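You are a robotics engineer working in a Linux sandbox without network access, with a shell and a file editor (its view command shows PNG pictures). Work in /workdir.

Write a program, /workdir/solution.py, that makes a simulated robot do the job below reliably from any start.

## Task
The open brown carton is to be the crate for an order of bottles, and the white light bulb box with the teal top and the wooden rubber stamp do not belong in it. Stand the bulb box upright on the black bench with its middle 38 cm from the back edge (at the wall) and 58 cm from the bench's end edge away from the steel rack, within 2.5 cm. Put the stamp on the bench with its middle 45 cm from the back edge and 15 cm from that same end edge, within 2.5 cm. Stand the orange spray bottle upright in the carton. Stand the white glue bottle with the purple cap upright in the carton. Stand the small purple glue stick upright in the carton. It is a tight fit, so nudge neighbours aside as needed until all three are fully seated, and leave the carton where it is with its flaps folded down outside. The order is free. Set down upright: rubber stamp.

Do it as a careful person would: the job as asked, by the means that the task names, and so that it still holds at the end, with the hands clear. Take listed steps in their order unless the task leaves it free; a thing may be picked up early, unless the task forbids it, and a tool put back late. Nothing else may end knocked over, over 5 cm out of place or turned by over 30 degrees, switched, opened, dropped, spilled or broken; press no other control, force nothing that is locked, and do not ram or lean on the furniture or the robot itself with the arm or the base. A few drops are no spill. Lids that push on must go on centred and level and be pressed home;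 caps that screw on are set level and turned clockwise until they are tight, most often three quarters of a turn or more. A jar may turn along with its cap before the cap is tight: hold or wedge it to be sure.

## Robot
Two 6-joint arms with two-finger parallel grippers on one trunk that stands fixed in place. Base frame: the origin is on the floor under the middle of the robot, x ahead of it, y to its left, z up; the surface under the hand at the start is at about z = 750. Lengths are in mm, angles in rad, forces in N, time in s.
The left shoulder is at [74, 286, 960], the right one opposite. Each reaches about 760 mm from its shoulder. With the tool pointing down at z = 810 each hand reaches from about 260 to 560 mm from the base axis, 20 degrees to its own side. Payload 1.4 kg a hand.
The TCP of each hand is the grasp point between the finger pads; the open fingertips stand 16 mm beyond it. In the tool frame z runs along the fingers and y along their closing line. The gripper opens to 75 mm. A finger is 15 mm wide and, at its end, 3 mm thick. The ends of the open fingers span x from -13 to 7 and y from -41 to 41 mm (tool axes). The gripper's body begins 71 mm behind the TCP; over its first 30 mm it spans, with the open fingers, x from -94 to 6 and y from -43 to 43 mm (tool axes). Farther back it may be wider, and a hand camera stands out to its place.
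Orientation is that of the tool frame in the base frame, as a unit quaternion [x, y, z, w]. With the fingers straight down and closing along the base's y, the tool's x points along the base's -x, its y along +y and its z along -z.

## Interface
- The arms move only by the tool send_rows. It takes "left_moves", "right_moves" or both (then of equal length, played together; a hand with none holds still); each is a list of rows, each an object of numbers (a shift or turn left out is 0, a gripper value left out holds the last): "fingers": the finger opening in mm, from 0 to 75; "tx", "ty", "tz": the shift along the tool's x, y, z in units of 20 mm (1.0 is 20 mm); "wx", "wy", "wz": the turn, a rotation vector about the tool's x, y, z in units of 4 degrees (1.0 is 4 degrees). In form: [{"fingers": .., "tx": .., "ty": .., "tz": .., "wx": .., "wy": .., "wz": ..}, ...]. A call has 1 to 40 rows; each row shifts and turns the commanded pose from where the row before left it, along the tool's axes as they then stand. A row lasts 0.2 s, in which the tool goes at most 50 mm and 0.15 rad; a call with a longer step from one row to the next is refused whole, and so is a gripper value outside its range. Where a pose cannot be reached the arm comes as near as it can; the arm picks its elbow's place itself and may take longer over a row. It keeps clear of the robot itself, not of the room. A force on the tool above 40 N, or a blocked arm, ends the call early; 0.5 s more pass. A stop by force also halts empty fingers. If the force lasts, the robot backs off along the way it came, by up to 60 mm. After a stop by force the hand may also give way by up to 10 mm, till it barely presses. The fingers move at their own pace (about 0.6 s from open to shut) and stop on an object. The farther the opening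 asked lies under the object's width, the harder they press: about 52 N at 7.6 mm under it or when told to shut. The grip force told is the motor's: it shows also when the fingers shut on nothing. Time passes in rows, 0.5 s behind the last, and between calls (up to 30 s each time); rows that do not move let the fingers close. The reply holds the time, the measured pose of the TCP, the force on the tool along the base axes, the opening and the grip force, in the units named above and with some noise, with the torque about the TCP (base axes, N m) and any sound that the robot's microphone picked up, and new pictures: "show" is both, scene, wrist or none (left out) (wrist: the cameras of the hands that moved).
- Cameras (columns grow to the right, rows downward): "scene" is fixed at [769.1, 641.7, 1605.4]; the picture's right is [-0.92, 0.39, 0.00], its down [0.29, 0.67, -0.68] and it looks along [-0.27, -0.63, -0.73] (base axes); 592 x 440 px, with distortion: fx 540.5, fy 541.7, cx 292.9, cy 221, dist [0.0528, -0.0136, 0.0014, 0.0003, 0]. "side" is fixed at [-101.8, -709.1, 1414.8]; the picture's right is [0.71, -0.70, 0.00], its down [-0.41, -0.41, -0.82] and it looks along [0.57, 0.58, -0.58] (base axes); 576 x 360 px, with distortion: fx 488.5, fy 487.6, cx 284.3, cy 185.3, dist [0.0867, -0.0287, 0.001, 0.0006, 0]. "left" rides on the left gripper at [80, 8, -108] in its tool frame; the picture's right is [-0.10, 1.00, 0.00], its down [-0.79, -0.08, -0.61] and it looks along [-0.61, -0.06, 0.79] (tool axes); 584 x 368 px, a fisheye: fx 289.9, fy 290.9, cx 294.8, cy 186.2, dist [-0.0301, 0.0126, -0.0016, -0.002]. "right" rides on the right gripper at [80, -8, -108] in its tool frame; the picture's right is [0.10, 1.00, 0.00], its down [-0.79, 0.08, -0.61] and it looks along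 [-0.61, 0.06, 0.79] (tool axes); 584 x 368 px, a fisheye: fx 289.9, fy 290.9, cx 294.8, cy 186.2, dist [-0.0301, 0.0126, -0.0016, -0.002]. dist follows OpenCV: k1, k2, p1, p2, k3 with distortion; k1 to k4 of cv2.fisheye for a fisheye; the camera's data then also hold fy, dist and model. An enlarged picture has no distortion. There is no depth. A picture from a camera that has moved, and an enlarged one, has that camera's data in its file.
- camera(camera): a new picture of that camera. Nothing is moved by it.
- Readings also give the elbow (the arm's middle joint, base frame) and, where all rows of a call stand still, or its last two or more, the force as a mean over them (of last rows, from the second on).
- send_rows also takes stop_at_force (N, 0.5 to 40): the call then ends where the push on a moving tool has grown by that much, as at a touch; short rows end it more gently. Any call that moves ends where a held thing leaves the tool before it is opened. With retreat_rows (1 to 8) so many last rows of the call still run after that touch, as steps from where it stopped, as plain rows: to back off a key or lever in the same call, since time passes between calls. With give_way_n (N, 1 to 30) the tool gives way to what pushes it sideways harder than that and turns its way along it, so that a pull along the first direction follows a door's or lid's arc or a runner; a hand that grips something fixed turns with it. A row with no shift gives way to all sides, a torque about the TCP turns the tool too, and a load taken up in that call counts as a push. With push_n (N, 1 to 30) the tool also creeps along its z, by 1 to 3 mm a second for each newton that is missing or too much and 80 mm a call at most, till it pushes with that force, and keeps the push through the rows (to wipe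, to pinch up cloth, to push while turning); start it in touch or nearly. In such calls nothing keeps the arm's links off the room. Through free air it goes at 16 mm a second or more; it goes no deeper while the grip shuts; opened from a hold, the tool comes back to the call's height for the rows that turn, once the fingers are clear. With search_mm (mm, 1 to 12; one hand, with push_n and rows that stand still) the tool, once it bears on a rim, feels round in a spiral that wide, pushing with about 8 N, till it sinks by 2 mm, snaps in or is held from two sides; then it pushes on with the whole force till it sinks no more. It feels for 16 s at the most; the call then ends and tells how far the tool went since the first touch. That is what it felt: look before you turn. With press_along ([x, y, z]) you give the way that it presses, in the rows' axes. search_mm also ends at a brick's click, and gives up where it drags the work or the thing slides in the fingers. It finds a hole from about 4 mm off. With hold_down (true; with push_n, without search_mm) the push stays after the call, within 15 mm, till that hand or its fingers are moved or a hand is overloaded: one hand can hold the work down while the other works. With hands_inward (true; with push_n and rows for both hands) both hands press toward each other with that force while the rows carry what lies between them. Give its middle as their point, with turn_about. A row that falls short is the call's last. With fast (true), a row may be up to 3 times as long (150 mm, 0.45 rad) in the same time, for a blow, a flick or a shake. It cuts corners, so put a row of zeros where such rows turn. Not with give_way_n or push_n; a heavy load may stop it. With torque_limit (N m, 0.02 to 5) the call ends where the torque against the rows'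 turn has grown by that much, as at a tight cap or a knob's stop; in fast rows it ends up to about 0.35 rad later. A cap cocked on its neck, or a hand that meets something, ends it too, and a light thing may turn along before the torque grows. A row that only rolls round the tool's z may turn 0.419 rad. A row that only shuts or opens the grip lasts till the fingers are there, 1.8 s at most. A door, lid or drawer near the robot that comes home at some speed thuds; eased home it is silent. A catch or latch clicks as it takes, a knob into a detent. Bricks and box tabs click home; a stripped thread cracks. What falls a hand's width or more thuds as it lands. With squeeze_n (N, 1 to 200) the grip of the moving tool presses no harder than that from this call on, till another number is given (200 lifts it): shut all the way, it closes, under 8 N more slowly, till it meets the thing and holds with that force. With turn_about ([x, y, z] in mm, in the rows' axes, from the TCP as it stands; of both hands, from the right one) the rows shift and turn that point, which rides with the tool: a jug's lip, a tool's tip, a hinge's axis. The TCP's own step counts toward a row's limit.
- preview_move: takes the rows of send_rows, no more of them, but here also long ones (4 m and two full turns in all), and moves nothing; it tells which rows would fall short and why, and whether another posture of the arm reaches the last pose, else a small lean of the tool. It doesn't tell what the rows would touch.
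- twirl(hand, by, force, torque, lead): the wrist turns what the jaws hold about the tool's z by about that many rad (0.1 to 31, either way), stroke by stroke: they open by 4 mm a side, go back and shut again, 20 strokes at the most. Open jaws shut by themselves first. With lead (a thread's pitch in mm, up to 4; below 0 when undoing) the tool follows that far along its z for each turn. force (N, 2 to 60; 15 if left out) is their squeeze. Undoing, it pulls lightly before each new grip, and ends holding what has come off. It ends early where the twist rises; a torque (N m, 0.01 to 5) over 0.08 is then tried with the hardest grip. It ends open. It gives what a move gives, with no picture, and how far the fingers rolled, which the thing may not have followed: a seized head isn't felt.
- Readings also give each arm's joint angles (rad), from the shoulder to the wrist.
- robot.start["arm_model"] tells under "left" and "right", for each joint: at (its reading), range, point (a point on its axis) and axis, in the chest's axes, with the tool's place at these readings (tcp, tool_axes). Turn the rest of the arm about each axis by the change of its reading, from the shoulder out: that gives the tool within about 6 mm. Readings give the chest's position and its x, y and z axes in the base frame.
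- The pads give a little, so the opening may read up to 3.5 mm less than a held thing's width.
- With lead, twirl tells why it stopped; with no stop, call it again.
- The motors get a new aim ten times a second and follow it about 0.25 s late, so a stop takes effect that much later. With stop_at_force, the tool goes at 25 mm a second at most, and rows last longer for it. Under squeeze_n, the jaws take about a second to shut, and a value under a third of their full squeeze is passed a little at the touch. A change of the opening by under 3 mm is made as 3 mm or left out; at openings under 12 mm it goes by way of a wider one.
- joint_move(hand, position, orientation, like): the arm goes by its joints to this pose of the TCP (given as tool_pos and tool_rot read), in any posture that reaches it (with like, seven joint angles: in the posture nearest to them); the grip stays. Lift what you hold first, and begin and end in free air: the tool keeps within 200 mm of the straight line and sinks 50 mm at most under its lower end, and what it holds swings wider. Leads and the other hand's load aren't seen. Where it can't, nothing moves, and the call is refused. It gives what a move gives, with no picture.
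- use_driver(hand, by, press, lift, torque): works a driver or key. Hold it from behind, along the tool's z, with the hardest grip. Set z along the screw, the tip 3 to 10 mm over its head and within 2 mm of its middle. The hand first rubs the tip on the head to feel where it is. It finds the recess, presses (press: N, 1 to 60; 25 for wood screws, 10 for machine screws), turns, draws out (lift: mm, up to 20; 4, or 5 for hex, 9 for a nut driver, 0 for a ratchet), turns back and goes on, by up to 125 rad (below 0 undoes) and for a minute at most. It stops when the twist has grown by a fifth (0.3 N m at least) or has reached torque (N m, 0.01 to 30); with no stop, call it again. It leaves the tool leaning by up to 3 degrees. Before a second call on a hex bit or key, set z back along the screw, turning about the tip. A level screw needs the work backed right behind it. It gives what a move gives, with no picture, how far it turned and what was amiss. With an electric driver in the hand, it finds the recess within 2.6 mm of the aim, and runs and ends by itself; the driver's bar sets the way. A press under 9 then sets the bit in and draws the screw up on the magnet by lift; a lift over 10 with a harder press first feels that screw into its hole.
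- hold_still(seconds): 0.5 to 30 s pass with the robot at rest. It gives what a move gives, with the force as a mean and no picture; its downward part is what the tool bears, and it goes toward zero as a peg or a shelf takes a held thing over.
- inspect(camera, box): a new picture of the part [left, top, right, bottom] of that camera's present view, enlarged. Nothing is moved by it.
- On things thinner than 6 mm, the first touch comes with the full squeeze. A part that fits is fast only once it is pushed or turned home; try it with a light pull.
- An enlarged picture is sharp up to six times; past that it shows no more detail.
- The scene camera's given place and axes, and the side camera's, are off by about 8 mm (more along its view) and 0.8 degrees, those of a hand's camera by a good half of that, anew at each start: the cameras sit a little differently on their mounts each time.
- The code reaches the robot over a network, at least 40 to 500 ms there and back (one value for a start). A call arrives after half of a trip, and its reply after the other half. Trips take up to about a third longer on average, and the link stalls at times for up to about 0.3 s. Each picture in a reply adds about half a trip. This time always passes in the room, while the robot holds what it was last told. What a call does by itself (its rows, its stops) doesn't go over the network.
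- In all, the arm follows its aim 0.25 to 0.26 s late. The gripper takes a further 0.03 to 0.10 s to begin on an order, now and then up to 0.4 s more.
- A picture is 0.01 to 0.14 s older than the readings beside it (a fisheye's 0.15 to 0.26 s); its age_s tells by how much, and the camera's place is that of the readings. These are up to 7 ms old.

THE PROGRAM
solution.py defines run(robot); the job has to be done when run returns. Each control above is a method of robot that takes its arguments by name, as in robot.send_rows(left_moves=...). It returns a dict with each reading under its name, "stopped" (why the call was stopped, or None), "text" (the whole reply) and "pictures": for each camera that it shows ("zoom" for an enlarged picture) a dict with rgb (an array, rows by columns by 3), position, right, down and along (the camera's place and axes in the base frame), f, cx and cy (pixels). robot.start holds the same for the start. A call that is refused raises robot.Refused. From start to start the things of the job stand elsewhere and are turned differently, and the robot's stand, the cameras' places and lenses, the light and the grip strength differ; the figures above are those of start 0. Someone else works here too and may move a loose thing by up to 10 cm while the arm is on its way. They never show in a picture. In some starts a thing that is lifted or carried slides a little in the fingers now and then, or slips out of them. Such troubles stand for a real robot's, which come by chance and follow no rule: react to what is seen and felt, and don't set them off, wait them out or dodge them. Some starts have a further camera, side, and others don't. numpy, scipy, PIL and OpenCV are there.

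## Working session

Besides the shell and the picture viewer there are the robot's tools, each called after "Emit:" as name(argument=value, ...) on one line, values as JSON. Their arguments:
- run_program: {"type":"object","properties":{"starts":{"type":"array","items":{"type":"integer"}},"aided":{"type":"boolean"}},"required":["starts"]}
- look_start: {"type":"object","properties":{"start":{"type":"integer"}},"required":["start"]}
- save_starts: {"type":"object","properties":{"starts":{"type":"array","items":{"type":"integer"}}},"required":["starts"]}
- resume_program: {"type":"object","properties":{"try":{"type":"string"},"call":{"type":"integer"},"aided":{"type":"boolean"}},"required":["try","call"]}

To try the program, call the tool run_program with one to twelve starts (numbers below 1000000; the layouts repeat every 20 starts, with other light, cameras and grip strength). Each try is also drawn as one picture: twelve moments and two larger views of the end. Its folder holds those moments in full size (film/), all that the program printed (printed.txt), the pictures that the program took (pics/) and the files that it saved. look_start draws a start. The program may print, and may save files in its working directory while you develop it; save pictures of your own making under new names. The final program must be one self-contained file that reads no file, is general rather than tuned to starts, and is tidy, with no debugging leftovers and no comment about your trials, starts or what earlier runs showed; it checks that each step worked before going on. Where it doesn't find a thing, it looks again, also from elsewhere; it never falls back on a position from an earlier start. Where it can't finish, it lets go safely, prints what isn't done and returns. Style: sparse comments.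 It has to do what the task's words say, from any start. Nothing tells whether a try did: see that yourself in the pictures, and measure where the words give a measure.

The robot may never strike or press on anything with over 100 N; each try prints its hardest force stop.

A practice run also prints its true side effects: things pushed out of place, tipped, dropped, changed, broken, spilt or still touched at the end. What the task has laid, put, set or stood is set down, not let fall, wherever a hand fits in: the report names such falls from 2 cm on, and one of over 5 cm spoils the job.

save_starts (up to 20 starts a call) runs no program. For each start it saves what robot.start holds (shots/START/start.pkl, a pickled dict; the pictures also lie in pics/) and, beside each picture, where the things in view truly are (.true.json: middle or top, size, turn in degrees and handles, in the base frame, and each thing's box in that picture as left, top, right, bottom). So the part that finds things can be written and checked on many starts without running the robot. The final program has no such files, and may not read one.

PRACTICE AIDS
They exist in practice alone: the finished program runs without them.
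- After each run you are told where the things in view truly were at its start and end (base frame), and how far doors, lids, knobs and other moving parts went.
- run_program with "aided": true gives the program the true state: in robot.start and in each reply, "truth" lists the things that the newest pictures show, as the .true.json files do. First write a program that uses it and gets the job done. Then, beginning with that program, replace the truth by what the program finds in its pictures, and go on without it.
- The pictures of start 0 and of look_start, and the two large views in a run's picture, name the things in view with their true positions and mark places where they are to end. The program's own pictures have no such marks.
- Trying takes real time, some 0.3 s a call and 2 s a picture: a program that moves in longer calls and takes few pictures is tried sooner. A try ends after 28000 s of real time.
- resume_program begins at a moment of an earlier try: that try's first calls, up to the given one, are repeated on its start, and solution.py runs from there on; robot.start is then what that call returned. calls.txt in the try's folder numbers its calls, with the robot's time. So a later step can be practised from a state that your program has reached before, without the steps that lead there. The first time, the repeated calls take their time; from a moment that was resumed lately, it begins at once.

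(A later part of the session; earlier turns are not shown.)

```bash
cd /workdir && cat parts/1_geometry.py parts/5_planning.py
```

```text
"""Takes a bulb box and a stamp out of a carton and packs three bottles into it.

Outlines of simple solid models are fitted to the pictures. The same fit calibrates the
cameras and the arms, so that grips and paths can be planned against the models.
Lengths are in mm and angles in rad; poses are 4 x 4 matrices, or stacks of them.
"""
import itertools
from dataclasses import dataclass, replace
from functools import lru_cache

import cv2
import numpy as np
from scipy.sparse.csgraph import dijkstra
from scipy.spatial import ConvexHull
from scipy.spatial.transform import Rotation
from scipy.special import expit

DEG = np.pi / 180
X, Y, Z = range(3)
BENCH_Z = 750.0


class Trouble(Exception):
    """A step did not work; the job goes on from a new look at the bench."""


# ---------------------------------------------------------------- poses

def shift(x=0.0, y=0.0, z=0.0):
    offset = np.stack(np.broadcast_arrays(x, y, z), -1)
    pose = np.tile(np.eye(4), offset.shape[:-1] + (1, 1))
    pose[..., :3, 3] = offset
    return pose


def turn(axis, angle):
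    i, j = (axis + 1) % 3, (axis + 2) % 3
    pose = np.tile(np.eye(4), np.shape(angle) + (1, 1))
    pose[..., i, i] = pose[..., j, j] = np.cos(angle)
    pose[..., j, i] = np.sin(angle)
    pose[..., i, j] = -np.sin(angle)
    return pose


def inverse(pose):
    return np.linalg.inv(pose)


def apply(pose, points):
    return points @ np.swapaxes(pose[..., :3, :3], -1, -2) + pose[..., None, :3, 3]


def nudge(pose, step):
    """Shifts a pose and turns it about its own origin, both in the outer axes."""
    step = np.asarray(step, float)
    spin = Rotation.from_rotvec(step[..., 3:].reshape(-1, 3)).as_matrix()
    spun = spin.reshape(step.shape[:-1] + (3, 3)) @ pose[..., :3, :3]
    moved = np.tile(np.eye(4), spun.shape[:-2] + (1, 1))
    moved[..., :3, :3] = spun
    moved[..., :3, 3] = pose[..., :3, 3] + step[..., :3]
    return moved


def between(start, end):
    """The step for which nudge(start, step) is end."""
    spin = end[..., :3, :3] @ np.swapaxes(start[..., :3, :3], -1, -2)
    vector = Rotation.from_matrix(spin.reshape(-1, 3, 3)).as_rotvec()
    return np.concatenate([end[..., :3, 3] - start[..., :3, 3], vector.reshape(spin.shape[:-1])], -1)


def norm(vectors):
    return np.linalg.norm(vectors, axis=-1)


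def unit(vectors):
    return vectors / norm(vectors)[..., None]


def lean(pose):
    return np.arccos(np.clip(pose[..., Z, Z], -1, 1))


def heading(pose):
    return np.arctan2(pose[..., Y, X], pose[..., X, X])


def combinations(*values):
    return [grid.ravel() for grid in np.meshgrid(*values, indexing="ij")]


def pointing(azimuth, tilt):
    """The tool with its fingers tilted from straight down toward an azimuth."""
    return turn(Z, azimuth) @ turn(Y, np.pi - np.asarray(tilt))


# ---------------------------------------------------------------- arm kinematics

SIDES = {"left": 1, "right": -1}
JOINT_LOW = np.array([-1.5, -1.535, 0.4, -1.535, 0.035, -2.059])
JOINT_HIGH = np.array([1.9, 2.059, 2.9, 1.535, 3.106, 2.059])
STIFFNESS = np.array([80e3, 80e3, 80e3, 10e3, 10e3, 10e3])
UPPER_ARM, FOREARM, WRIST_DROP, LEAST_BEND = 264.0, (245.0, 60.0), 74.0, 0.2
WRIST_TO_TCP = np.array([44.0, 0.0, 166.3])


def arm_base(hand):
    return np.array([60.0, 300.0 * SIDES[hand], 960.0])


def link_poses(hand, joints):
    """Poses of the upper arm, the forearm, the wrist and the tool."""
    side = SIDES[hand]
    swing, shoulder, elbow, pitch, yaw, roll = np.moveaxis(joints, -1, 0)
    upper = shift(*arm_base(hand)) @ turn(Z, -side * swing) @ shift(20) @ turn(Y, shoulder)
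    fore = upper @ shift(z=UPPER_ARM) @ turn(Y, elbow - np.pi / 2)
    wrist = fore @ shift(FOREARM[0], 0, FOREARM[1]) @ turn(Y, pitch - np.pi / 2)
    tool = (wrist @ shift(z=-WRIST_DROP) @ turn(X, side * (yaw - np.pi / 2)) @ turn(Z, side * roll)
            @ turn(Y, np.pi) @ shift(*WRIST_TO_TCP))
    return upper, fore, wrist, tool


def joints_for(hand, tool):
    """Joint angles with the elbow up; they stop short of a pose just out of reach, and are NaN beyond."""
    side = SIDES[hand]
    centre = tool[..., :3, 3] - tool[..., :3, :3] @ WRIST_TO_TCP - arm_base(hand)
    azimuth = np.arctan2(centre[..., Y], centre[..., X])
    local = turn(Z, -azimuth) @ tool @ turn(Y, np.pi)
    pitch = np.arctan2(local[..., X, Z], local[..., Z, Z])
    yaw = np.arcsin(np.clip(-local[..., Y, Z], -1, 1))
    roll = np.arctan2(local[..., Y, X], local[..., Y, Y])
    out = norm(centre[..., :2]) - 20 + WRIST_DROP * np.sin(pitch)
    up = centre[..., Z] + WRIST_DROP * np.cos(pitch)
    fore = np.hypot(*FOREARM)
    cosine = (out ** 2 + up ** 2 - UPPER_ARM ** 2 - fore ** 2) / (2 * UPPER_ARM * fore)
    bend = np.maximum(np.arccos(np.where(cosine < 1.045, np.clip(cosine, -1, 1), np.nan)), LEAST_BEND)
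    shoulder = np.arctan2(out, up) - np.arctan2(fore * np.sin(bend), UPPER_ARM + fore * np.cos(bend))
    elbow = bend + np.arctan2(FOREARM[1], FOREARM[0])
    return np.stack([-side * azimuth, shoulder, elbow, pitch - shoulder - elbow + np.pi,
                     np.pi / 2 + side * yaw, side * roll], -1)


def joint_room(joints):
    return np.nan_to_num(np.minimum(joints - JOINT_LOW, JOINT_HIGH - joints).min(-1), nan=-1.0)


# ---------------------------------------------------------------- planning

RANDOM = np.random.default_rng(0)
ANY_WAY = np.arange(0, 360, 15)
OPEN = 75.0
LEAVE_SPARE = 7.5
TRANSIT_GAP = 24.0
HOPELESS = 20.0
JOINT_SWEEP = np.array([500, 500, 400, 280, 220, 130])


def grips_at(height, width, azimuths, tilts, cost=0.0, ahead=0.0, back=0.0, rolls=(0,)):
    azimuth, tilt, roll = combinations(*[np.array(angles) * DEG for angles in (azimuths, tilts, rolls)])
    poses = turn(Z, azimuth) @ shift(ahead, 0, height) @ pointing(0.0, tilt) @ turn(Z, roll) @ shift(z=-back)
    return poses, np.full(len(poses), width), cost + 0.5 * np.minimum((tilt - 0.4) ** 2, 2) + abs(roll)


ACROSS, ENDWAYS, SLANTS = (0, 180), (90, 270), [*range(-160, -10, 10), *range(20, 161, 10)]
GRIPS = {
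    "box": [grips_at(height, 60.4, ANY_WAY[::6], range(-70, 91, 5), cost + abs(ahead) / 40, ahead)
            for height, cost in ((88, 0), (98, 0.4), (103, 1.2)) for ahead in range(-12, 13, 6)],
    "stamp": [grips_at(KNOB_Z, 2 * KNOB_RADIUS, ANY_WAY, [*range(-10, 66, 5), -50, -60, 75, 90], cost, back=back)
              for back, cost in ((0, 0), (4, 0.3), (8, 1.4))],
    "stick": [grips_at(height, 25, ANY_WAY, range(-72, 89, 8), cost, back=back)
              for height, back, cost in ((76, 0, 0), (86, 0, 0.3), (84, 10, 1.5))],
    "glue": [grips_at(141, 29.2, ANY_WAY, range(-80, 89, 8), back=3),
             grips_at(75, 66.4, ENDWAYS, range(-80, 91, 10), 1.0, back=4)],
    "spray": [grips_at(209, 23.2, ACROSS, range(-20, 81, 5)),
              grips_at(147, 27, ANY_WAY, (-85, -75, -65, 65, 75, 85), 3.0)],
}
FALLEN_GRIPS = {
    "box": [grips_at(height, 60.4, range(skew, 360 + skew, 90), SLANTS, abs(skew) / 8, back=8)
            for height in (20, 55, 88) for skew in (-12, 0, 12)],
    "stamp": [grips_at(KNOB_Z, 2 * KNOB_RADIUS, ANY_WAY, SLANTS, back=8, rolls=(-30, 0, 30)),
              grips_at(10, 60.6, ENDWAYS, SLANTS, back=8)],
    "stick": [grips_at(height, 25, ANY_WAY, SLANTS, (back - 8) / 4, back=back)
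              for height in (20, 50, 80) for back in (8, 12)],
    "glue": [grips_at(141, 29.2, ANY_WAY, SLANTS, back=5),
             *[grips_at(height, 66.4, ENDWAYS, SLANTS, 1.0, back=6) for height in (30, 75)]],
    "spray": [grips_at(147, 27, ANY_WAY, SLANTS, 3.0)],
}


def grips_for(name, pose):
    """Poses of the tool in the thing's frame, the thing's width there, and how little each is liked."""
    kinds = GRIPS[name] if lean(pose) < 45 * DEG else GRIPS[name] + FALLEN_GRIPS[name]
    grips, widths, liking = map(np.concatenate, zip(*kinds))
    downward = (pose @ grips)[:, Z, Z] < 0.1
    return grips[downward], widths[downward], liking[downward]


def opening_for(width, spare):
    return np.minimum(width + 2 * spare, OPEN)


def tightness(gap):
    return np.exp((6 - np.maximum(gap, -20)) / 2.5)


def strain(joints):
    room = joint_room(joints)
    awkward = 0.1 * (joints[..., 0] ** 2 + (joints[..., 4] - np.pi / 2) ** 2)
    return np.where(room > 0.05, np.exp((0.08 - room) / 0.06) + awkward, np.inf)


def gap_to(bodies, solid, poses, spacing):
    """The least distance of a solid from the bodies, for each of its poses."""
    flat = poses.reshape(-1, 4, 4)
    gap, skin = np.full(len(flat), FAR), solid.skin(spacing).astype(np.float32)
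    radius = norm(solid.high - solid.low) / 2
    for other, place in bodies:
        local = (inverse(place) @ flat).astype(np.float32)
        centre = apply(local, solid.centre[None])[:, 0]
        away = norm(np.maximum(0, np.maximum(other.low - centre, centre - other.high)))
        near = np.nonzero(away < radius + FAR)[0]
        for first in range(0, len(near), 300):
            some = near[first:first + 300]
            gap[some] = np.minimum(gap[some], other.distance(apply(local[some], skin)).min(-1))
    return gap.reshape(poses.shape[:-2])


def hand_gap(bodies, tools, opening):
    fingers = [gap_to(bodies, finger, tools @ shift(y=side * opening / 2), 5) for side, finger in FINGERS.items()]
    return np.min([*fingers, gap_to(bodies, PALM, tools, 10) - 1, gap_to(bodies, HAND_CAMERA, tools, 8) - 2], 0)


def slab_to(height):
    return Solid(Part(PLAIN, block((-500, 2000), (-2000, 2000), (0, height)))), np.eye(4)


def sample(costs, count):
    """Indices of cheap entries, picked loosely so that they differ."""
    order = np.argsort(costs + 0.5 * RANDOM.exponential(size=len(costs)))[:count]
    return order[costs[order] < 2 * HOPELESS]


def along(way, start, end):
    """The steps of a way between two distances from its beginning, which it may pass."""
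    way = np.vstack([-way[1] * [1, 1, 1, 0, 0, 0], way])
    run = norm(way[:, :3]) * np.sign(np.arange(len(way)) - 0.5)
    return np.stack([np.interp(np.linspace(start, end, 12), run, column) for column in way.T], 1)


def length_of(way):
    return norm(way[-1, :3])


@dataclass
class Stop:
    """Where a thing is taken or left, and the ways out from there: without it, and with it."""
    cost: float
    pose: np.ndarray
    opening: float
    bare: np.ndarray
    laden: np.ndarray


@dataclass
class Plan:
    cost: float
    name: str
    hand: str
    grip: np.ndarray
    width: float
    take: Stop
    leave: Stop
    parks: bool = False


class Planner:
    """Grips, ways and routes for one arm, and for the thing it is to move."""

    def __init__(self, world, hand, fixtures, name=None):
        self.world, self.hand, self.name = world, hand, name
        self.things = [(SOLIDS[other], pose) for other, pose in world.things.items() if other != name]
        fallen = name in world.state and lean(world.state[name]) > 45 * DEG
        self.spare = LEAVE_SPARE if fallen or name == "stamp" else 13.0
        self.bench = slab_to(BENCH_Z + (-4 if fallen else 3))
        self.bodies = self.things + fixtures + [self.bench]
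        self.carton = [(CARTON_FILLED, world.state["carton"])] if "carton" in world.state else []
        self.unknown = []

    def arm_gap(self, joints, opening, bodies=None):
        _, fore, wrist, tools = self.world.links(self.hand, joints)
        bodies = self.bodies if bodies is None else bodies
        return np.min([hand_gap(bodies, tools, opening), gap_to(bodies, FOREARM_BODY, fore, 25) - 10,
                       gap_to(bodies, WRIST_BODY, wrist, 25) - 10], 0)

    def lifts(self, poses, height, swing, count):
        """Steps up from each pose that let the thing's top lean toward the arm at the end."""
        outward = unit((poses[..., :3, 3] - arm_base(self.hand)) * [1, 1, 0])
        part = np.linspace(0, 1, count)[:, None]
        spin = np.cross(outward, [0, 0, 1])[..., None, :] * swing * DEG * part ** 2
        return np.concatenate([np.broadcast_to(part * [0, 0, height], spin.shape), spin], -1)

    def reach_cost(self, poses, grips):
        """A first rating, by the joints alone, of holding the thing at a pose and above it."""
        height = np.where(self.world.in_carton(poses[..., :3, 3]), CARTON_RIM + 15, 45)
        raised = shift(z=height) @ nudge(poses, self.lifts(poses, 0, 12, 2)[..., 1, :])
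        strains = sum(strain(self.world.joints(self.hand, pose @ grips)) for pose in (poses, raised))
        return strains + self.sag_cost(poses, grips)

    def sag_cost(self, poses, grips):
        """A load held far out from the wrist and the shoulder bends the arm too much."""
        thing = THINGS[self.name]
        load = apply(poses, np.array([[0, 0, thing.balance_z]]))[..., 0, :2]
        wrist = apply(poses @ grips, -WRIST_TO_TCP[None])[..., 0, :2]
        sag = thing.weight * (norm(load - wrist) ** 2 / STIFFNESS[-1]
                              + 1.4 * norm(load - arm_base(self.hand)[:2]) ** 2 / STIFFNESS[0])
        return (sag / 42) ** 6

    def bare_way(self, tool, opening, own=()):
        """The best way out for the open hand, and its cost."""
        back, part = -tool[:3, Z], np.array([0, 0.1, 0.22, 0.36, 0.55, 0.75, 1])[:, None]
        ways = np.array([part * [*unit(way) * length, 0, 0, 0] for length in (65, 110)
                         for way in (back, back + [0, 0, 1], back + [0, 0, 9])])
        tools = nudge(tool, ways)
        joints = self.world.joints(self.hand, tools)
        gaps, own_gaps = self.arm_gap(joints, opening), hand_gap(own, tools, opening)
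        costs = (strain(joints).max(1) + 0.7 * tightness(gaps.min(1)) + tightness(gaps).mean(1)
                 + tightness(own_gaps.min(1)) + tightness(np.minimum(gaps, own_gaps)[:, -1] - 12)
                 + 0.002 * norm(ways[:, -1]))
        return ways[costs.argmin()], costs.min()

    def laden_way(self, pose, grip, width):
        """The best way out with the thing in the hand, and its cost."""
        ways = np.array([self.lifts(pose, height, swing, 9) for height, swing in
                         ((50, 0), (55, 12), (145, 0), (147, 6), (150, 12), (155, 22))])
        poses, solid = nudge(pose, ways), SOLIDS[self.name]
        joints = self.world.joints(self.hand, poses @ grip)
        gaps, own_gaps = self.arm_gap(joints, width), gap_to(self.things, solid, shift(z=10) @ poses, 6)
        own_gaps = np.where(own_gaps > own_gaps[:, :1] - 1, np.maximum(own_gaps, 10), own_gaps)
        end_gaps = np.minimum(gaps[:, -1], gap_to(self.things + self.carton, solid, poses[:, -1], 6))
        costs = (strain(joints).max(1) + 0.5 * tightness(gaps.min(1)) + tightness(own_gaps.min(1))
                 + tightness(end_gaps - 12) + self.sag_cost(poses, grip).max(1)
                 + 150 * norm(ways[:, -1, 3:]) / ways[:, -1, Z] + 0.001 * ways[:, -1, Z])
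        return ways[costs.argmin()], costs.min()

    def stop(self, pose, grip, width, spare, cost=0.0):
        opening = opening_for(width, spare)
        bare, bare_cost = self.bare_way(pose @ grip, opening, [(SOLIDS[self.name], pose)])
        laden, laden_cost = self.laden_way(pose, grip, width)
        return Stop(cost + bare_cost + laden_cost, pose, opening, bare, laden)

    def grip_costs(self):
        """A first rating of each grip on the thing as it lies."""
        pose = self.world.state[self.name]
        grips, widths, liking = grips_for(self.name, pose)
        costs, openings = liking + self.reach_cost(pose, grips), opening_for(widths, self.spare)
        able = np.isfinite(costs)
        costs[able] += tightness(self.arm_gap(self.world.joints(self.hand, pose @ grips[able]), openings[able]))
        costs[able] += tightness(hand_gap([(SOLIDS[self.name], np.eye(4))], grips[able], openings[able]))
        if not self.world.stands(self.name):  # it may lean on something that the fingers would catch as they shut
            costs[able] += HOPELESS * (hand_gap(self.things, pose @ grips[able], widths[able]) < -0.8)
        return costs

    def likely_pairs(self, grips, widths, grip_costs, targets, target_costs, count):
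        """Promising pairs of a grip and a target, with a first rating."""
        grip, target = combinations(np.nonzero(grip_costs < HOPELESS)[0], np.nonzero(target_costs < HOPELESS)[0])
        keep = sample((grip_costs[grip] + target_costs[target]) / 8, 12000)
        grip, target = grip[keep], target[keep]
        costs = grip_costs[grip] + target_costs[target] + self.reach_cost(targets[target], grips[grip])
        keep = sample(costs / 3, 600)
        grip, target = grip[keep], target[keep]
        joints = self.world.joints(self.hand, targets[target] @ grips[grip])
        costs = costs[keep] + tightness(self.arm_gap(joints, opening_for(widths[grip], LEAVE_SPARE)))
        keep = sample(costs, count)
        return grip[keep], target[keep], costs[keep]

    def transfers(self, targets, target_costs):
        """Worked-out plans; more are drawn while they turn out much worse than first rated."""
        pose, takes, plans = self.world.state[self.name], {}, []
        (grips, widths, liking), grip_costs = grips_for(self.name, pose), self.grip_costs()
        for _ in range(4):
            *pairs, ratings = self.likely_pairs(grips, widths, grip_costs, targets, target_costs, 14)
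            for grip, target in zip(*pairs):
                if grip not in takes:
                    takes[grip] = self.stop(pose, grips[grip], widths[grip], self.spare, liking[grip])
                    grip_costs[grip] = takes[grip].cost
                if grip_costs[grip] < 3 * HOPELESS:
                    leave = self.stop(targets[target], grips[grip], widths[grip], LEAVE_SPARE, target_costs[target])
                    plans.append(Plan(takes[grip].cost + leave.cost, self.name, self.hand, grips[grip],
                                      widths[grip], takes[grip], leave))
            if not len(ratings) or any(plan.cost < ratings.min() + 4 for plan in plans):
                break
        return plans

    def leaves(self, grip, width, targets, target_costs):
        for target in self.likely_pairs(grip[None], np.array([width]), np.zeros(1), targets, target_costs, 16)[1]:
            yield self.stop(targets[target], grip, width, LEAVE_SPARE, target_costs[target])

    def onward_costs(self, poses, targets, target_costs):
        """A first rating of moving the thing between each of these poses and the best of the targets."""
        grips, widths, liking = grips_for(self.name, poses[0])
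        liking = liking + tightness(hand_gap([self.bench], poses[0] @ grips, widths))
        grip, _, costs = self.likely_pairs(grips, widths, liking, targets, target_costs, 40)
        return (self.reach_cost(poses[:, None], grips[grip]) + costs).min(1, initial=np.inf)

    def transit_gap(self, joints, opening, grip):
        gap = self.arm_gap(joints, opening)
        if grip is None:
            return gap
        poses = self.world.links(self.hand, joints)[-1] @ inverse(grip)
        return np.minimum(gap, gap_to(self.bodies + self.carton, SOLIDS[self.name], poses, 10))

    def transit_gaps(self, joints, opening, grip=None):
        """The room from what is known, and from the space where something unknown may be."""
        return np.stack([self.transit_gap(joints, opening, grip), self.arm_gap(joints, opening, self.unknown)], -1)

    def leeway(self, poses, grip, width):
        """The least room that the arm and the held thing have at these poses."""
        joints = self.world.joints(self.hand, poses @ grip)
        if joint_room(joints).min() < 0:
            return -FAR
        own_gaps = gap_to(self.things, SOLIDS[self.name], shift(z=10) @ poses, 6)
        return min(self.arm_gap(joints, width).min(), own_gaps.min())

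    def route(self, start, goal, opening, grip=None):
        """Joint angles to pass through on a clear way, or None."""
        ends = np.array([start, goal])
        end_gaps = self.transit_gaps(ends, opening, grip)
        end_places = link_poses(self.hand, ends)[-1][:, :3, 3]

        def sag(joints):
            tools = link_poses(self.hand, joints)[-1]
            return np.zeros(len(joints)) if grip is None else self.sag_cost(tools @ inverse(grip), grip)

        def clear(a, b):
            joints = np.linspace(a, b, int(norm((b - a) * JOINT_SWEEP) / 15) + 2)
            away = norm(link_poses(self.hand, joints)[-1][:, None, :3, 3] - end_places)
            needed = np.minimum((end_gaps - 3 + away[..., None] * [0.12, 0.5]).min(1), TRANSIT_GAP)
            return (self.transit_gaps(joints, opening, grip) >= needed).all()

        if clear(start, goal):
            return ends
        for scatter, most_sag in ((0.2, 1), (0.3, 1.5), (0.4, 3)):
            detours = RANDOM.normal([0, -0.6, -0.3, 0.4, 0, 0], [1, 0.7, 0.7, 0.8, 0.6, 0.8], (400, 6))
            stops = start + RANDOM.uniform(-0.1, 1.1, (400, 1)) * (goal - start) + scatter * detours
            stops = stops[(joint_room(stops) > 0.1) & (sag(stops) < most_sag * max(sag(ends).max(), 0.7))]
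            nodes = np.vstack([ends, stops[self.transit_gaps(stops, opening, grip).min(1) > TRANSIT_GAP + 3]])
            lengths, passed = norm((nodes[:, None] - nodes) * JOINT_SWEEP) + 60, set()
            for _ in range(120):
                before = dijkstra(lengths, indices=1, return_predecessors=True)[1]
                if before[0] < 0:
                    break
                path = [0]
                while path[-1] != 1:
                    path.append(before[path[-1]])
                for a, b in zip(path, path[1:]):
                    if (a, b) not in passed and not clear(nodes[a], nodes[b]):
                        lengths[a, b] = lengths[b, a] = np.inf
                        break
                    passed.add((a, b))
                else:
                    return nodes[path]
        return None

    def viewpoints(self, point):
        """Joint angles at which the hand's camera has this point in plain view."""
        offset = point - arm_base(self.hand)
        azimuth, tilt, roll, distance = RANDOM.uniform([-0.8, 0, -1.2, 230], [0.8, 1.1, 1.2, 620], (2500, 4)).T
        tools = pointing(np.arctan2(offset[Y], offset[X]) + azimuth, tilt) @ turn(Z, roll)
        sight = self.world.state[self.hand][:3, 3] + distance[:, None] * [-0.35, 0, 0.94]
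        tools[:, :3, 3] = point - apply(tools, sight[:, None])[:, 0]
        joints = self.world.joints(self.hand, tools)
        joints = joints[(joint_room(joints) > 0.12) & (tools[:, X, 3] > 200)]
        return joints[self.transit_gaps(joints, OPEN).min(1) > TRANSIT_GAP + 3]


def ease_of_taking(world, name):
    """The cost of the best grip with either hand."""
    return min(Planner(world, hand, [], name).grip_costs().min() for hand in SIDES)


def footprints(name, poses):
    """How far the part of a thing that is inside the carton extends in each direction."""
    corners = SOLIDS[name].corners
    return (apply(poses, corners[corners[:, Z] < CARTON_RIM])[..., :2] @ ring(0, 1)[:, :2].T).max(-2)


def crowding(these, those):
    return tightness((-these[:, None] - np.roll(those, 12, -1)).max(-1) - 1).astype(np.float32)


def carton_slots(world, name, leaving=()):
    """Upright poses in the carton, with their footprints and how tight they are."""
    carton, yaws = world.state["carton"], ANY_WAY[:1] if name == "stick" else ANY_WAY[:12]
    u, v, yaw = combinations(np.arange(-68, 69, 4), np.arange(-32, 33, 4), yaws * DEG)
    poses = shift(u, v, CARTON_FLOOR) @ turn(Z, yaw)
    extents = footprints(name, poses)
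    costs = tightness(np.tile(CARTON_INSIDE, 2) - extents[:, ::6]).sum(1)
    for other, pose in world.things.items():
        if other not in (name, "carton", *leaving) and world.packed(other):
            costs += crowding(extents, footprints(other, inverse(carton) @ pose[None]))[:, 0]
    keep = sample(costs, 450 if name == "stick" else 250)
    return carton @ poses[keep], extents[keep], costs[keep]


def turned(poses, costs, yaws):
    """Each pose at each of these further turns about its upright axis."""
    return (poses[:, None] @ turn(Z, yaws * DEG)).reshape(-1, 4, 4), np.repeat(costs, len(yaws))


def packing_targets(world, name, later):
    """Poses in the carton, rated also by the room they leave for the bottles that come later."""
    poses, extents, costs = carton_slots(world, name)
    ahead, before = np.zeros((len(poses), 1), np.float32), None
    for other in later:
        slots, other_extents, other_costs = carton_slots(world, other, (name, *later))
        if not len(slots):
            continue
        both, source = turned(slots, other_costs, ANY_WAY[::12])[0], world.state[other][None]
        reach = np.min([Planner(world, hand, [], other).onward_costs(both, source, np.zeros(1)) for hand in SIDES], 0)
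        other_costs = other_costs + np.minimum(reach.reshape(-1, 2).min(1), 4)
        mutual = 0 if before is None else crowding(before, other_extents)
        ahead = (ahead[..., None] + mutual).min(1, initial=np.inf) + crowding(extents, other_extents) + other_costs
        ahead, before = ahead.astype(np.float32), other_extents
    ahead = ahead.min(1, initial=1e6)
    return turned(poses, costs + ahead - ahead.min(initial=1e6), ANY_WAY if name == "stick" else ANY_WAY[::12])


def parking_targets(world, name, clutter, upright):
    """Poses on bare bench, away from its front edge, from the other things and from the goals."""
    bench, (depth, aside) = world.bench, combinations(np.arange(90, 500, 30), np.arange(80, 950, 30))
    spots = bench @ shift(depth - BENCH_DEPTH, -aside)
    others = [(SOLIDS[other], pose) for other, pose in world.things.items() if other != name]
    goals = [(SOLIDS[other], bench @ goal) for other, goal in GOALS.items() if other != name]
    gaps = gap_to(others + goals + clutter + [(RACK, bench)], ELBOW_ROOM, spots, 15)
    free, pose = gaps > (0 if upright else 35), world.state[name]
    costs = (FAR - gaps) / 40 + norm(spots[:, :3, 3] - pose[:3, 3]) / 600 + np.maximum(150 - depth, 0) / 100
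    poses, costs = turned(spots[free], costs[free], ANY_WAY[::2])
    return poses if upright else poses @ max(lying(name), key=lambda side: side[Z, :3] @ pose[Z, :3]), costs
```

```bash
cd /workdir && cat parts/6_arm.py
```

```text
# ---------------------------------------------------------------- moving a soft arm

FRICTION = np.array([0.28, 0.55, 0.6, 0.38, 0.42, 0.36]) * DEG
EMPTY = 3.0
ROW_KEYS = ("tx", "ty", "tz", "wx", "wy", "wz")
ROW_UNITS = np.repeat([20, 4 * DEG], 3)


class Arm:
    """Steers the joint readings to their aims, allowing for friction and for the load."""

    def __init__(self, robot, hand):
        self.robot, self.hand = robot, hand
        self.joints, self.opening = read_joints(robot.start, hand), robot.start[f"{hand}_grip_width"]
        self.aim = self.command = self.joints
        self.adrift = False
        self.bias, self.friction, self.drag = np.zeros(6), FRICTION.copy(), np.zeros(6)
        self.doubt = np.tile(np.diag([0.3 * DEG, 0.15 * DEG]) ** 2, (6, 1, 1))
        self.weight, self.balance = 0.0, np.zeros(3)

    def lead(self, joints):
        """How far the command has to lie beyond these readings."""
        tools = link_poses(self.hand, joints + 1e-4 * np.eye(7, 6))[-1]
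        heights = apply(tools, self.balance[None])[:, 0, Z]
        return self.bias + self.friction * self.drag + self.weight * (heights[:6] - heights[6]) / 1e-4 / STIFFNESS

    def steps(self, commands):
        tools = link_poses(self.hand, commands)[-1]
        return between(np.eye(4), inverse(tools[:-1]) @ tools[1:])

    def send(self, rows, **options):
        try:
            reply = self.robot.send_rows(**{f"{self.hand}_moves": rows + [{}]}, **options)
        except self.robot.Refused as refusal:
            raise Trouble(f"a move was refused ({refusal})") from None
        self.joints, self.opening = read_joints(reply, self.hand), reply[f"{self.hand}_grip_width"]
        if reply["stopped"] or "out of reach" in reply["text"]:
            DEBUG and print("   STOP", reply["stopped"], [l for l in reply["text"].splitlines() if "reach" in l], self.opening)
            self.weight *= self.opening > EMPTY
            self.drag = np.zeros(6)
            self.anchor(adrift=True)
            raise Trouble(reply["stopped"] or "a pose was out of reach")

    def anchor(self, adrift=False):
        """Reckons the command from the readings, as a stop has changed it. That is exact only in free air."""
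        self.aim, self.command, self.adrift = self.joints, self.joints + self.lead(self.joints), adrift

    def go_through(self, commands):
        path = [self.command]
        for command in commands:
            for count in itertools.count(2):
                piece = np.linspace(path[-1], command, count)
                steps = self.steps(piece)
                if norm(steps[:, :3]).max() < 48 and norm(steps[:, 3:]).max() < 0.145:
                    break
            path.extend(piece[1:])
        for first in range(0, len(path) - 1, 38):
            piece = np.array(path[first:first + 39])
            self.send([dict(zip(ROW_KEYS, step)) for step in (self.steps(piece) / ROW_UNITS).tolist()])
            self.command = piece[-1]

    def play(self, aims):
        commands, before = [], self.joints
        for aim in aims:
            self.drag = np.clip(self.drag + (aim - before) / (0.1 * DEG), -1, 1)
            commands.append(np.clip(aim + self.lead(aim), JOINT_LOW - 0.02, JOINT_HIGH))
            before = aim
        self.go_through(commands)
        self.aim = aims[-1]

    def follow(self, path, pace, learn=True):
        """Goes through these joint angles at about that many mm a row, easing in and out."""
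        if joint_room(path).min() < -0.03:
            raise Trouble("a pose was out of reach")
        path = np.vstack([self.joints, path])
        run = np.append(0, np.cumsum(norm(np.diff(path, axis=0) * JOINT_SWEEP)))
        time = np.linspace(0, 1, int(1.5 * run[-1] / pace) + 3)[1:]
        self.play(np.stack([np.interp(run[-1] * time ** 2 * (3 - 2 * time), run, angles) for angles in path.T], 1))
        DEBUG and log_move(self, path, run[-1], learn)
        if learn and not self.adrift:
            self.learn(run[-1])

    def learn(self, distance):
        """A Kalman filter for each joint's bias and friction, from where it came to rest."""
        self.doubt += np.diag([(0.06 + min(distance, 400) / 1500) * DEG, 0.03 * DEG]) ** 2
        slopes = np.stack([np.ones(6), self.drag], 1)
        spread = (self.doubt @ slopes[..., None])[..., 0]
        gain = spread / ((slopes * spread).sum(1, keepdims=True) + (0.08 * DEG) ** 2)
        self.doubt -= gain[..., None] * spread[:, None]
        bias, friction = gain.T * np.clip(self.aim - self.joints, -DEG, DEG)
        self.bias = np.clip(self.bias + bias, -2 * DEG, 2 * DEG)
        self.friction = np.clip(self.friction + friction, 0.2 * FRICTION, 2 * FRICTION)

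    def miss(self):
        """From where the thing in the hand, or the empty tool, is to where it should be."""
        tools = link_poses(self.hand, np.array([self.joints, self.aim]))[-1]
        return np.diff(apply(tools, self.balance[None])[:, 0], axis=0)[0]

    def settle(self, within):
        for _ in range(4):
            if norm(self.miss() * [1, 1, 0.6]) > within:
                self.follow(self.aim, 20)

    def bear(self, weight):
        """Takes up a load, or lets the bench have it, without moving."""
        commands, old = [], self.weight
        for self.weight in np.linspace(old, weight, int(abs(weight - old)) + 2)[1:]:
            commands.append(self.aim + self.lead(self.aim))
        self.go_through(commands)

    def relax(self):
        """Stops pressing on anything, so that the hand stays put when it opens."""
        self.aim, self.drag = self.joints, np.zeros(6)
        self.go_through([self.aim + self.lead(self.aim)])

    def set_fingers(self, *openings, **options):
        self.send([{"fingers": float(opening)} for opening in openings] + [{}], **options)
```

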